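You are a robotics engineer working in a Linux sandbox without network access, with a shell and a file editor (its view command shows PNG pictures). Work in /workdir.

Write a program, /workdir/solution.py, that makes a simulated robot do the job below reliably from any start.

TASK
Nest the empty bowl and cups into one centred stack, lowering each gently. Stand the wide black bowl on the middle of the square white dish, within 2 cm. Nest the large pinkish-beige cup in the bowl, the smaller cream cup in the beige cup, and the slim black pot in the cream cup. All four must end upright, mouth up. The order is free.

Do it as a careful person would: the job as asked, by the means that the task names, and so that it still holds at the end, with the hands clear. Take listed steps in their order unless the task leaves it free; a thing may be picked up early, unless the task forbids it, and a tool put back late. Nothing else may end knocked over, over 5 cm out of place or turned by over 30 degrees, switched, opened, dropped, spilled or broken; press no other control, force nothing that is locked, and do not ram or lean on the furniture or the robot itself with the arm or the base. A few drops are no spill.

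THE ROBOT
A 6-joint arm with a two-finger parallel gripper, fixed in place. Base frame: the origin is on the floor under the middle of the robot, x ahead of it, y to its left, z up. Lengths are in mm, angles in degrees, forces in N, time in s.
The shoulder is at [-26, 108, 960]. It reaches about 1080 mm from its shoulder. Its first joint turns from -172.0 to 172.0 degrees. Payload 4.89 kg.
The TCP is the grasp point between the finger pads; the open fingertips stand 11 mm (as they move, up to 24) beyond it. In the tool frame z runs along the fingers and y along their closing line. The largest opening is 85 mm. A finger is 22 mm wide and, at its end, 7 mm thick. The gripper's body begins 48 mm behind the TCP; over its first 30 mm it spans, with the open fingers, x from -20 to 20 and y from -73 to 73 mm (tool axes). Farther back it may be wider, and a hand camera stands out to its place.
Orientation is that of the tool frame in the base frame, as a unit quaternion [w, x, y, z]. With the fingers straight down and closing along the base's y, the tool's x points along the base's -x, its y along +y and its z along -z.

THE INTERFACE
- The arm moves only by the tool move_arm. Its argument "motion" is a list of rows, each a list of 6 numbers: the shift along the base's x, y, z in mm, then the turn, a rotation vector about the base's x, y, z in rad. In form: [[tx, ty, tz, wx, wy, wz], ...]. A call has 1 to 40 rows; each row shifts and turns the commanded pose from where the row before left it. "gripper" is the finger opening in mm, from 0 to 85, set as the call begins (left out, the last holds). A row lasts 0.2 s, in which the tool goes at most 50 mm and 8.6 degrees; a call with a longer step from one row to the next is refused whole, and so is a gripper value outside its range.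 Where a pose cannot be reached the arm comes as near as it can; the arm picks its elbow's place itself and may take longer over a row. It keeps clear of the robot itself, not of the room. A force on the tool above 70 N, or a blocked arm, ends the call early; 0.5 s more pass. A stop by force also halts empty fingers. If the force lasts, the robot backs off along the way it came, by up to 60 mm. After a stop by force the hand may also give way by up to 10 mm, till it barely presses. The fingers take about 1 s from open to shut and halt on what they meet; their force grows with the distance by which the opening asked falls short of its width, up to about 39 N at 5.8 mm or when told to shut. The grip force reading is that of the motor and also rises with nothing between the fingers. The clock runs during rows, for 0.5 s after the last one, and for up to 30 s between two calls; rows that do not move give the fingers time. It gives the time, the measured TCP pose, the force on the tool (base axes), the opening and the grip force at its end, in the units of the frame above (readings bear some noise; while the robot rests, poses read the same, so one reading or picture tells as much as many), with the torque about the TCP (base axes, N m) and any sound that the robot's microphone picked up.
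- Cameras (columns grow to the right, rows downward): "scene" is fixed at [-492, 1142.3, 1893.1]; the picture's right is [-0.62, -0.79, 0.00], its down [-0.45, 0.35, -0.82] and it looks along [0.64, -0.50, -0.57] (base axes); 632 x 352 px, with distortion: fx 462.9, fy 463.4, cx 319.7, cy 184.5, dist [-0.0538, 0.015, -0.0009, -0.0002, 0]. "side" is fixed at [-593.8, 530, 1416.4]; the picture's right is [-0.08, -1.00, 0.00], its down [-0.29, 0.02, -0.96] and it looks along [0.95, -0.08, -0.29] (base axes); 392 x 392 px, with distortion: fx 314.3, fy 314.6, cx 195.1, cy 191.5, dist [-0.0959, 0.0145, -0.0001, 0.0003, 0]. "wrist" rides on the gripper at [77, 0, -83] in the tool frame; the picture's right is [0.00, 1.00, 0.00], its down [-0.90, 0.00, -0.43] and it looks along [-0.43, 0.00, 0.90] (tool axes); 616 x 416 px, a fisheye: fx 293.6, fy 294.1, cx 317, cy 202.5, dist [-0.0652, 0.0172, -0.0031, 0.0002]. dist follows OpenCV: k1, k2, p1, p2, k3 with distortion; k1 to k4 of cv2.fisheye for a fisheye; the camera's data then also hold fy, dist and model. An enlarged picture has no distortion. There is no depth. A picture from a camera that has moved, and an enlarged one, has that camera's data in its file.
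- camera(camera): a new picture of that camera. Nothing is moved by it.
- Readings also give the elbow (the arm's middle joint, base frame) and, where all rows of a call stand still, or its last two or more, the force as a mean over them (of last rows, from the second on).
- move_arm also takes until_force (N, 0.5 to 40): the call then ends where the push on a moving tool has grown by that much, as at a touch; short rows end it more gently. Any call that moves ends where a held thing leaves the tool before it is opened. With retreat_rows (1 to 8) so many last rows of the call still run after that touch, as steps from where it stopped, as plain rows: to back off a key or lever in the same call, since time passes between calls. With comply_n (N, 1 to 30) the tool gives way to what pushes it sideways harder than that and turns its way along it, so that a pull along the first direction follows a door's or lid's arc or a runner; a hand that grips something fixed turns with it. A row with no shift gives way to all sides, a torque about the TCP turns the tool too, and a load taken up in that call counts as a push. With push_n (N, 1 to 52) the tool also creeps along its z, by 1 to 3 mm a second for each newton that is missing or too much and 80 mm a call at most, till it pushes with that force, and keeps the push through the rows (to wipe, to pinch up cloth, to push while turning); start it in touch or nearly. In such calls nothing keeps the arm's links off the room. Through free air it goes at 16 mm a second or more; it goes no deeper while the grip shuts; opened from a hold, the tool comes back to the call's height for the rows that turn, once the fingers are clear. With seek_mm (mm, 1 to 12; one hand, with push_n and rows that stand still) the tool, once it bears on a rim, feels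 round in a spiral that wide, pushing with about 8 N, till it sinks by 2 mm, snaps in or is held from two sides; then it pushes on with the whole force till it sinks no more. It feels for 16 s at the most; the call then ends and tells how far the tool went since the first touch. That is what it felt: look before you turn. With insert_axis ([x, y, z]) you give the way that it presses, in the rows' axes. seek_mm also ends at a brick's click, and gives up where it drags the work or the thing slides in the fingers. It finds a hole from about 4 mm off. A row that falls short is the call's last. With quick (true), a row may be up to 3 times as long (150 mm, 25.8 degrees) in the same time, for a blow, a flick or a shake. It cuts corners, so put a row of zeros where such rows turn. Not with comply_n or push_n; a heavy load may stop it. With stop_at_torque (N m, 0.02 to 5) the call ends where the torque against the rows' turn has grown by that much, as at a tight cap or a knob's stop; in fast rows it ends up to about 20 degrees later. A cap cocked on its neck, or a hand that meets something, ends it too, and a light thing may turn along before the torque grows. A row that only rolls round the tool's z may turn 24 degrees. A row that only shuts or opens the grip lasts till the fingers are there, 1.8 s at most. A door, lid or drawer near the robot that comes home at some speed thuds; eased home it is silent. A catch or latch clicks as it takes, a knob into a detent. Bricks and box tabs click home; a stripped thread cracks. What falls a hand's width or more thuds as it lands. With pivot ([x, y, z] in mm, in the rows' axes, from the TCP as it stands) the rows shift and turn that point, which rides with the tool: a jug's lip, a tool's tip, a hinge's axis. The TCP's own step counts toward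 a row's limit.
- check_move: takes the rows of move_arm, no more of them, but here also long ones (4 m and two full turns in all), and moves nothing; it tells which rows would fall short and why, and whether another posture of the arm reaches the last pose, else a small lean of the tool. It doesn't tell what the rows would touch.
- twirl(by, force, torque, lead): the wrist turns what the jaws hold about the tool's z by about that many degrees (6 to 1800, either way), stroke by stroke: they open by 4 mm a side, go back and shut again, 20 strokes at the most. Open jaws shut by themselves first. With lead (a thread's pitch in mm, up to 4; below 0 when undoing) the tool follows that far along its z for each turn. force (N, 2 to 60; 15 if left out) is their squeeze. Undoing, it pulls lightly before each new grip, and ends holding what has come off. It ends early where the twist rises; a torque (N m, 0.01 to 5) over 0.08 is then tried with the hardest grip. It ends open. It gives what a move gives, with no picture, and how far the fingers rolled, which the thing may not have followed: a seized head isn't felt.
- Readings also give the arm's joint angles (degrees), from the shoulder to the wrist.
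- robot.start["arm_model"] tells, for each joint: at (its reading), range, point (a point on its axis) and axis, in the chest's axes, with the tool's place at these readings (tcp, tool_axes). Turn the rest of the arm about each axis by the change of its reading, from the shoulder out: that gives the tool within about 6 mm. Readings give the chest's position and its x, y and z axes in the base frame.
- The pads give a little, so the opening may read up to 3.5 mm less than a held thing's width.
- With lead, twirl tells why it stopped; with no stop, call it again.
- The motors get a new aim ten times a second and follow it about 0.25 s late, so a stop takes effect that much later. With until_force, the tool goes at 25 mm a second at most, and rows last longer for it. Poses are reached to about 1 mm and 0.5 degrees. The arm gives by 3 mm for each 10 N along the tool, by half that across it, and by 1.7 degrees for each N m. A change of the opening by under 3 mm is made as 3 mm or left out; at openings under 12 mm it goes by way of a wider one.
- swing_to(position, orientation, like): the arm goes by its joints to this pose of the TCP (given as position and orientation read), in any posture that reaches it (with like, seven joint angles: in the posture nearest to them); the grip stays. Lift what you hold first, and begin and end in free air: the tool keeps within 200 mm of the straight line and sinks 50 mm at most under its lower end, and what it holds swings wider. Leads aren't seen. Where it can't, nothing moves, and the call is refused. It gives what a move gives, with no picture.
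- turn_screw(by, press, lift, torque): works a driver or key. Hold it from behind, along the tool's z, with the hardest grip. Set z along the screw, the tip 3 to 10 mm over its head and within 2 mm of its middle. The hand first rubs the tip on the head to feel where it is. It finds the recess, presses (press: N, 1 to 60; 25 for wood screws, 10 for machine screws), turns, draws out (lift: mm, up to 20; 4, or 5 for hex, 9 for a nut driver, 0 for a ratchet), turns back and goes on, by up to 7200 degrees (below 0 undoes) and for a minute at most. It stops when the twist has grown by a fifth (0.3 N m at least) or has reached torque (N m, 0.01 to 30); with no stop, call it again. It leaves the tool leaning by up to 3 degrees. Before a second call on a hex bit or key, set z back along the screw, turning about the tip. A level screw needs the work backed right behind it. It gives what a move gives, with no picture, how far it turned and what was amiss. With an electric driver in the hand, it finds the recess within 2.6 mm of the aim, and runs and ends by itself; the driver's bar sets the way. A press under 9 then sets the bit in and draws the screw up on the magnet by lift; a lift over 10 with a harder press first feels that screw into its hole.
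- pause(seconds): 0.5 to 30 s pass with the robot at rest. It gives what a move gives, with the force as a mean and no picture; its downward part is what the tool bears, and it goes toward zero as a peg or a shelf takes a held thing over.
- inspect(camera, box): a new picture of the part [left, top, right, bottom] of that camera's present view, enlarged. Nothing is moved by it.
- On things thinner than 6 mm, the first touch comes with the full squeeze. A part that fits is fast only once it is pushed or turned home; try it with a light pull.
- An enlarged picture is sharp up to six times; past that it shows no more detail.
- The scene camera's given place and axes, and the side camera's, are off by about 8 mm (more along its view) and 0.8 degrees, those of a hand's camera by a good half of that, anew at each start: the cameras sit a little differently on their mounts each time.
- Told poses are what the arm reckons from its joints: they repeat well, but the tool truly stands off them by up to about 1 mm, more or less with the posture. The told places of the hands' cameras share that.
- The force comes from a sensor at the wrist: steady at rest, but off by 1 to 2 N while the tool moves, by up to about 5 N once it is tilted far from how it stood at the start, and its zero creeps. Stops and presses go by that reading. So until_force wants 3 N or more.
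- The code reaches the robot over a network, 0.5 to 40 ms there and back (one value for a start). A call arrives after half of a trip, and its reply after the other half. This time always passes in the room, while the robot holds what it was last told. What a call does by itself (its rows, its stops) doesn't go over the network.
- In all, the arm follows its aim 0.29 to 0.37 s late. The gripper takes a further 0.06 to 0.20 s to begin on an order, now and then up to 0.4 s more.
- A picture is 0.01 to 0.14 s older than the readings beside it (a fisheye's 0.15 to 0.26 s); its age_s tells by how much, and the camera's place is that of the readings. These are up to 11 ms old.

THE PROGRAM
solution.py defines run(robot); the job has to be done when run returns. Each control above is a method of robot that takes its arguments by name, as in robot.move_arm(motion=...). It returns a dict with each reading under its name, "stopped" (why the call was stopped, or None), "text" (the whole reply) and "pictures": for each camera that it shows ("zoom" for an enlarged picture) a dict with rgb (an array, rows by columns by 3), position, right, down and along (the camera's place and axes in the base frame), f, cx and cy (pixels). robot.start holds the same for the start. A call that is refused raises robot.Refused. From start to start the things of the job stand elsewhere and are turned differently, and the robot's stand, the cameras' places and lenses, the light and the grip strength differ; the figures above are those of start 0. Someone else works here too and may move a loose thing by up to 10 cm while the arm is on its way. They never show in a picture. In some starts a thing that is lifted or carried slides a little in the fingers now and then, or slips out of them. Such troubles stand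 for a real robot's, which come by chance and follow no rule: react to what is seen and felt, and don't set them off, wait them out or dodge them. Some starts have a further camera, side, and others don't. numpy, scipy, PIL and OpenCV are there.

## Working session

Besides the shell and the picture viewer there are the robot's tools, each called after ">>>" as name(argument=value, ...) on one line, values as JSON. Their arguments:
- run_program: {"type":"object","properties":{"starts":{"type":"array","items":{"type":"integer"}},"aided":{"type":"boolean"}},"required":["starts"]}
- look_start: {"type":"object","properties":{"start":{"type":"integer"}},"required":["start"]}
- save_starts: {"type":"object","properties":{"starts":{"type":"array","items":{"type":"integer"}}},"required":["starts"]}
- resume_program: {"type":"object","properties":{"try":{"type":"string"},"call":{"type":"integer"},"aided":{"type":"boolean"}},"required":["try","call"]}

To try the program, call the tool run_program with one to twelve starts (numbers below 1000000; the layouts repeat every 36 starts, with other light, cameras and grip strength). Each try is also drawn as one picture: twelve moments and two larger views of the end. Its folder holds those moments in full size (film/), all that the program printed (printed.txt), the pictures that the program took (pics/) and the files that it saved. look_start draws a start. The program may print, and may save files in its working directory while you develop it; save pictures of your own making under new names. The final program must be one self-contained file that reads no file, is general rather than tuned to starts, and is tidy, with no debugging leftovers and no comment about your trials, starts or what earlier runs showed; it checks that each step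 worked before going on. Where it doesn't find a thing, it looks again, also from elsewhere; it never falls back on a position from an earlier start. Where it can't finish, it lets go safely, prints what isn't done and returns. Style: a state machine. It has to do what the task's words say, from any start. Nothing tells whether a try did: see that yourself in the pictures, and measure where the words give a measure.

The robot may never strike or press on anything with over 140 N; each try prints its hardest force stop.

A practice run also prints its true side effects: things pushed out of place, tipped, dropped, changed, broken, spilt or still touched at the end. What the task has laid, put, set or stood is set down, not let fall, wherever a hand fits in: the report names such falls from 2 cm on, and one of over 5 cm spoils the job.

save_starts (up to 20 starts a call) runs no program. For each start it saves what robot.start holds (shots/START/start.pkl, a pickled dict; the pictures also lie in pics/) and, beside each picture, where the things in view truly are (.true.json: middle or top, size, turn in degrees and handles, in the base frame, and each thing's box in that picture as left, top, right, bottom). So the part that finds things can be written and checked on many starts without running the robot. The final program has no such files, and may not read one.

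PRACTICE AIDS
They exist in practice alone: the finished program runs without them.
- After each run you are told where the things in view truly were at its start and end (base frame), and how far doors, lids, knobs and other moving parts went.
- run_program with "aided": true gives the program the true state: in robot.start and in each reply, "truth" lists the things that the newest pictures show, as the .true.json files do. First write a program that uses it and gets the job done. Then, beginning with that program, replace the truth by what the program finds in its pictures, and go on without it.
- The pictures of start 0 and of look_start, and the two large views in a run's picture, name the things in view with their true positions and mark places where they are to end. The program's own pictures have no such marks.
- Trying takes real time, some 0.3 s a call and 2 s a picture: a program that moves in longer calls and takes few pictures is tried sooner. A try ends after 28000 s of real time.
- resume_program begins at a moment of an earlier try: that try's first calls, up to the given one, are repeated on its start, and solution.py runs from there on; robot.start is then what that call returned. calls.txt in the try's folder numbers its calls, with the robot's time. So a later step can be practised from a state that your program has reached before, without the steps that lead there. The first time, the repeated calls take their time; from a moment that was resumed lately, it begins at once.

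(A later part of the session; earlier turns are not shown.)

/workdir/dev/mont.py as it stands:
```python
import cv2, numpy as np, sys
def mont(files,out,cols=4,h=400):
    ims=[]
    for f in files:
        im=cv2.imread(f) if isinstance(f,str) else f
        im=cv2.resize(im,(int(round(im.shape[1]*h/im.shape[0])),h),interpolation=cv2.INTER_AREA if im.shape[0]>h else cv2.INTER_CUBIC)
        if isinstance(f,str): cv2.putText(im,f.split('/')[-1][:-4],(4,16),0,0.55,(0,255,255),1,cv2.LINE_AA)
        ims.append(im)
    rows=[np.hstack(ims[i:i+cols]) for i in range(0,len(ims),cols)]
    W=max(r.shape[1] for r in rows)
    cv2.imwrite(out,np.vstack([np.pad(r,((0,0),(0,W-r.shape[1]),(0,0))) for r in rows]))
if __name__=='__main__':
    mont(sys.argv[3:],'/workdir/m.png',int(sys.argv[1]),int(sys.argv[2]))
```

>>> run_program(starts=[116,125], aided=true)

```text
start 116: the program ran to its end; ended at 266 s after 115 calls; force stops 0; side effects: none; picture: runs/017_start116/film.png
truly, at the start (base frame, mm): tint bowl middle [541.0, 527.0, 910.0], turned 92.0 degrees; pill dish middle [491.0, 327.0, 887.0], turned -43.0 degrees; brush cup middle [372.0, 187.0, 928.0], turned 166.0 degrees; tint bowl top [541.0, 527.0, 885.0], turned 92.0 degrees; dosing cup middle [431.0, 42.0, 918.0], turned -153.0 degrees; brush cup top [372.0, 187.0, 885.0], turned 166.0 degrees; brush pot middle [429.0, 847.0, 930.0], turned 152.0 degrees; dosing cup top [431.0, 42.0, 885.0], turned -153.0 degrees
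truly, at the end (base frame, mm): tint bowl middle [491.0, 327.0, 914.0], turned 84.0 degrees; pill dish middle [491.0, 327.0, 887.0], turned -43.0 degrees; brush cup middle [492.0, 326.0, 937.0], turned 157.0 degrees; tint bowl top [491.0, 327.0, 889.0], turned 84.0 degrees; dosing cup middle [492.0, 326.0, 932.0], turned -151.0 degrees; brush cup top [492.0, 326.0, 894.0], turned 157.0 degrees; brush pot middle [493.0, 327.0, 949.0], turned 100.0 degrees; dosing cup top [492.0, 326.0, 899.0], turned -151.0 degrees; felt bit middle [648.0, 362.0, 893.0], turned to -0.0 degrees (shut 0.0, open 360.0); press-on nail holder middle [628.0, 480.0, 894.0], turned -90.0 degrees; nail lamp start button middle [643.0, 615.0, 968.0], slid to -0.0 (shut 0.0, open 3.0); nail buffer switch middle [648.0, 244.0, 911.0], slid to 0.0 (shut 0.0, open 13.0); nail buffer middle [648.0, 273.0, 893.0], turned -90.0 degrees; press-on nail holder middle [683.0, 480.0, 894.0], turned -90.0 degrees; make-up mirror head middle [878.0, 380.0, 1090.0], turned to 0.0 degrees (shut 0.0, open 30.0); nail lamp middle [673.0, 660.0, 922.0], turned -90.0 degrees
truly, parts that move: nail lamp start button slides from 0 (shut) to 3 (open) mm: -0 at the start, -0 to -0 on the way, -0 at the end; felt bit turns from 0 (shut) to 360 (open) degrees: -0 at the start, -0 to -0 on the way, -0 at the end; nail buffer switch slides from 0 (shut) to 13 (open) mm: 0 at the start, 0 to 0 on the way, 0 at the end; make-up mirror head turns from 0 (shut) to 30 (open) degrees: 0 at the start, 0 to 0 on the way, 0 at the end; powder compact lid turns from 0 (shut) to 125 (open) degrees: -0 at the start, -0 to -0 on the way, -0 at the end; brush washer start button slides from 0 (shut) to 3 (open) mm: -0 at the start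, -0 to -0 on the way, -0 at the end; heated hair brush switch slides from 0 (shut) to 13 (open) mm: -0 at the start, -0 to -0 on the way, -0 at the end; hair dryer switch slides from 0 (shut) to 13 (open) mm: 0 at the start, 0 to 0 on the way, 0 at the end

start 125: the program ran to its end; ended at 303 s after 134 calls; force stops 0; side effects: none; picture: runs/017_start125/film.png
truly, at the start (base frame, mm): tint bowl middle [491.0, 646.0, 910.0], turned -59.0 degrees; pill dish middle [447.0, 283.0, 887.0], turned 163.0 degrees; brush cup middle [535.0, 41.0, 928.0], turned 58.0 degrees; tint bowl top [491.0, 646.0, 885.0], turned -59.0 degrees; dosing cup middle [519.0, -152.0, 918.0], turned -63.0 degrees; brush cup top [535.0, 41.0, 885.0], turned 58.0 degrees; brush pot middle [471.0, 765.0, 930.0], turned 131.0 degrees; dosing cup top [519.0, -152.0, 885.0], turned -63.0 degrees
truly, at the end (base frame, mm): tint bowl middle [446.0, 283.0, 914.0], turned -61.0 degrees; pill dish middle [447.0, 283.0, 887.0], turned 163.0 degrees; brush cup middle [447.0, 284.0, 937.0], turned 58.0 degrees; tint bowl top [446.0, 283.0, 889.0], turned -61.0 degrees; dosing cup middle [446.0, 284.0, 932.0], turned -55.0 degrees; brush cup top [447.0, 284.0, 894.0], turned 58.0 degrees; brush pot middle [448.0, 285.0, 949.0], turned 116.0 degrees; dosing cup top [446.0, 284.0, 899.0], turned -55.0 degrees; felt bit middle [698.0, 362.0, 893.0], turned to -0.0 degrees (shut 0.0, open 360.0); nail buffer switch middle [698.0, 244.0, 911.0], slid to 0.0 (shut 0.0, open 13.0); nail buffer middle [698.0, 273.0, 893.0], turned -90.0 degrees; press-on nail holder middle [678.0, 480.0, 894.0], turned -90.0 degrees; nail lamp start button middle [693.0, 615.0, 968.0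], slid to -0.0 (shut 0.0, open 3.0); press-on nail holder middle [733.0, 480.0, 894.0], turned -90.0 degrees; powder compact lid middle [803.0, 230.0, 895.0], turned to -0.0 degrees (shut 0.0, open 125.0); powder compact middle [803.0, 230.0, 885.0], turned -82.0 degrees
truly, parts that move: nail lamp start button slides from 0 (shut) to 3 (open) mm: -0 at the start, -0 to -0 on the way, -0 at the end; felt bit turns from 0 (shut) to 360 (open) degrees: -0 at the start, -0 to -0 on the way, -0 at the end; nail buffer switch slides from 0 (shut) to 13 (open) mm: 0 at the start, 0 to 0 on the way, 0 at the end; powder compact lid turns from 0 (shut) to 125 (open) degrees: -0 at the start, -0 to -0 on the way, -0 at the end; brush washer start button slides from 0 (shut) to 3 (open) mm: -0 at the start, -0 to -0 on the way, -0 at the end; heated hair brush switch slides from 0 (shut) to 13 (open) mm: -0 at the start, -0 to -0 on the way, -0 at the end; hair dryer switch slides from 0 (shut) to 13 (open) mm: 0 at the start, 0 to 0 on the way, 0 at the end; safety outlet test button slides from 0 (shut) to 3 (open) mm: -0 at the start, -0 to -0 on the way, -0 at the end
```

View /workdir/m.png

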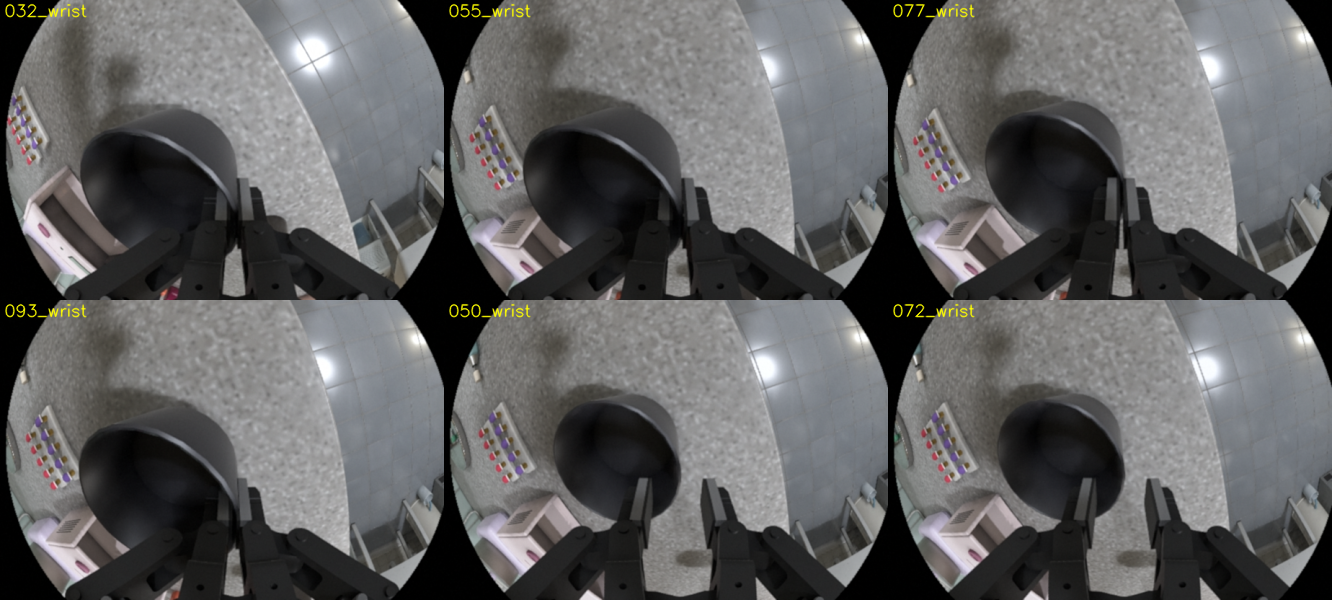

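```bash
cd /workdir && grep -E "blbowl|bowl" runs/017_start116/log.txt | cut -c1-210; echo; grep -E "slip|recover|!!" runs/017_start125/log.txt | cut -c1-200; ls runs/016_start116/pics | grep png | sed -n 10,22p | tr '\n' ' '
```

```text
[ 42.6] survey_blbowl     -> approach  p [ 388.7 -452.3 1138.6] op 85.1 cal [ 1.3  0.3 -5.5  0.   0.5 -0.2] dish[ 1.3 -1.5] cup[-0.4 -0.2] cup[-0.2  0. ] bowl[0.3 0. ] pot[0.3 1.2] cpu 18.1 
[ 71.2] approach_blbowl   -> grasp     p [492.1 551.7 980.2] op 30.1 place err [-0.7 -0.5  0. ] true [541. 527. 880.] tilt 0  cpu 0.3 
[ 76.1] grasp_blbowl      -> lift      p [497.1 548.7 934.3] op 4.8  cpu 0.0 
[ 78.3] lift_blbowl       -> carry     p [497.  548.7 959.4] op 4.8 held err [0.7 0.1 0.1] depth 28 tilt 1 cpu 0.1 
[ 85.0] carry_blbowl      -> lower     p [ 522.3  400.8 1065.8] op 4.8 held err [-0.1 -0.2  1.2] depth 29 tilt 1 support err [-0.7  0.2  0. ] cpu 0.2 
[100.0] lower_blbowl      -> check     p [ 444.8  358.3 1007.3] op 25.0  cpu 0.0 
The black bowl stands 1.2 mm from the middle of the white dish
[104.9] check_blbowl      -> approach  p [ 533.4  398.3 1084.8] op 25.0 place err [ 0.1 -0.8  0. ] true [491. 327. 884.] tilt 0  score 0.45 cpu 0.2 
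The beige cup stands 0.2 mm from the middle of the black bowl
Done: the bowl, both cups and the pot are nested on the dish

   !! 205.2 [470.1, 764.3, 1033.8] None ["joints allow a turn about the tool's z of", 'stopped in row 6'] stopped in row 6: the held thing left the tool; the commanded pose is now the measured one
[205.2] stage_blpot       -> recover   p [ 470.1  764.3 1033.8] op 14.4  cpu 0.0 stopped in row 6: the held thing left the tool; the commanded pose is 
The black pot has slipped
[208.5] recover_blpot     -> search    p [ 470.1  764.3 1033.9] op 0.0  cpu 0.0 
021_wrist.png 024_wrist.png 026_wrist.png 030_wrist.png 032_wrist.png 034_wrist.png 039_wrist.png 043_wrist.png 052_wrist.png 062_wrist.png 064_wrist.png 067_wrist.png 069_wrist.png 
```

```bash
cd /workdir && python3 dev/mont.py 3 300 runs/016_start116/pics/0{24,26,30,39,43,52}_wrist.png
```

```text
(no output)
```

View /workdir/m.png

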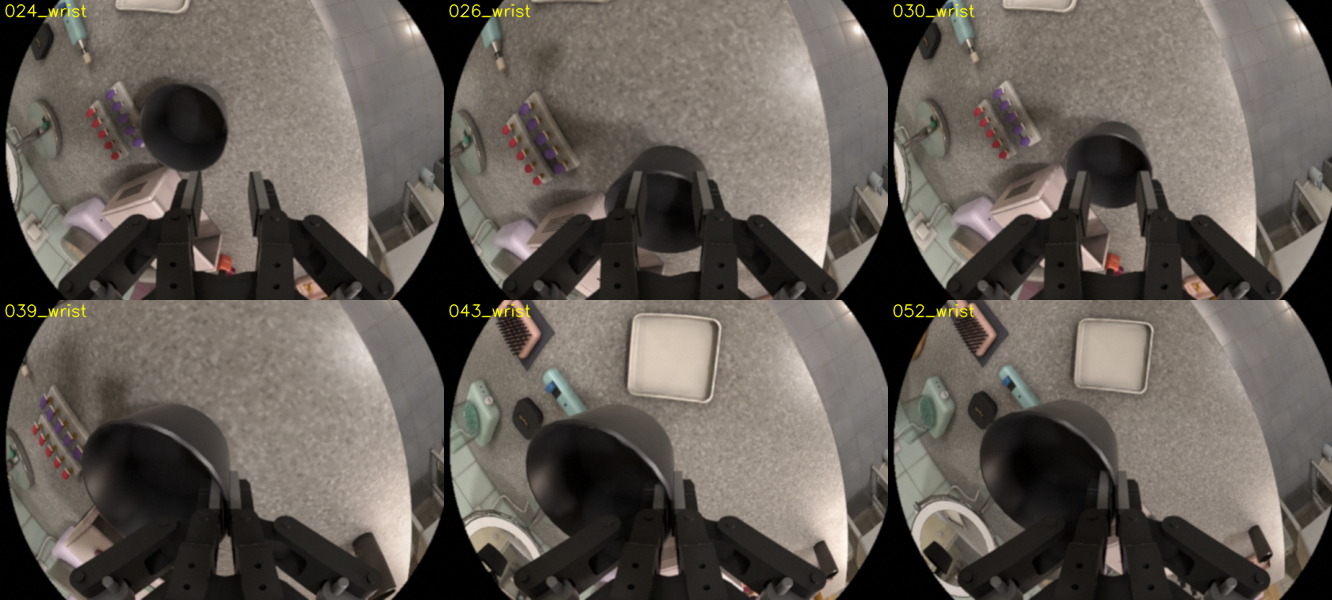

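```bash
cd /workdir && cp dev/main.py solution.py && cmp solution.py dev/final_v1.py && echo same
```

```text
same
```

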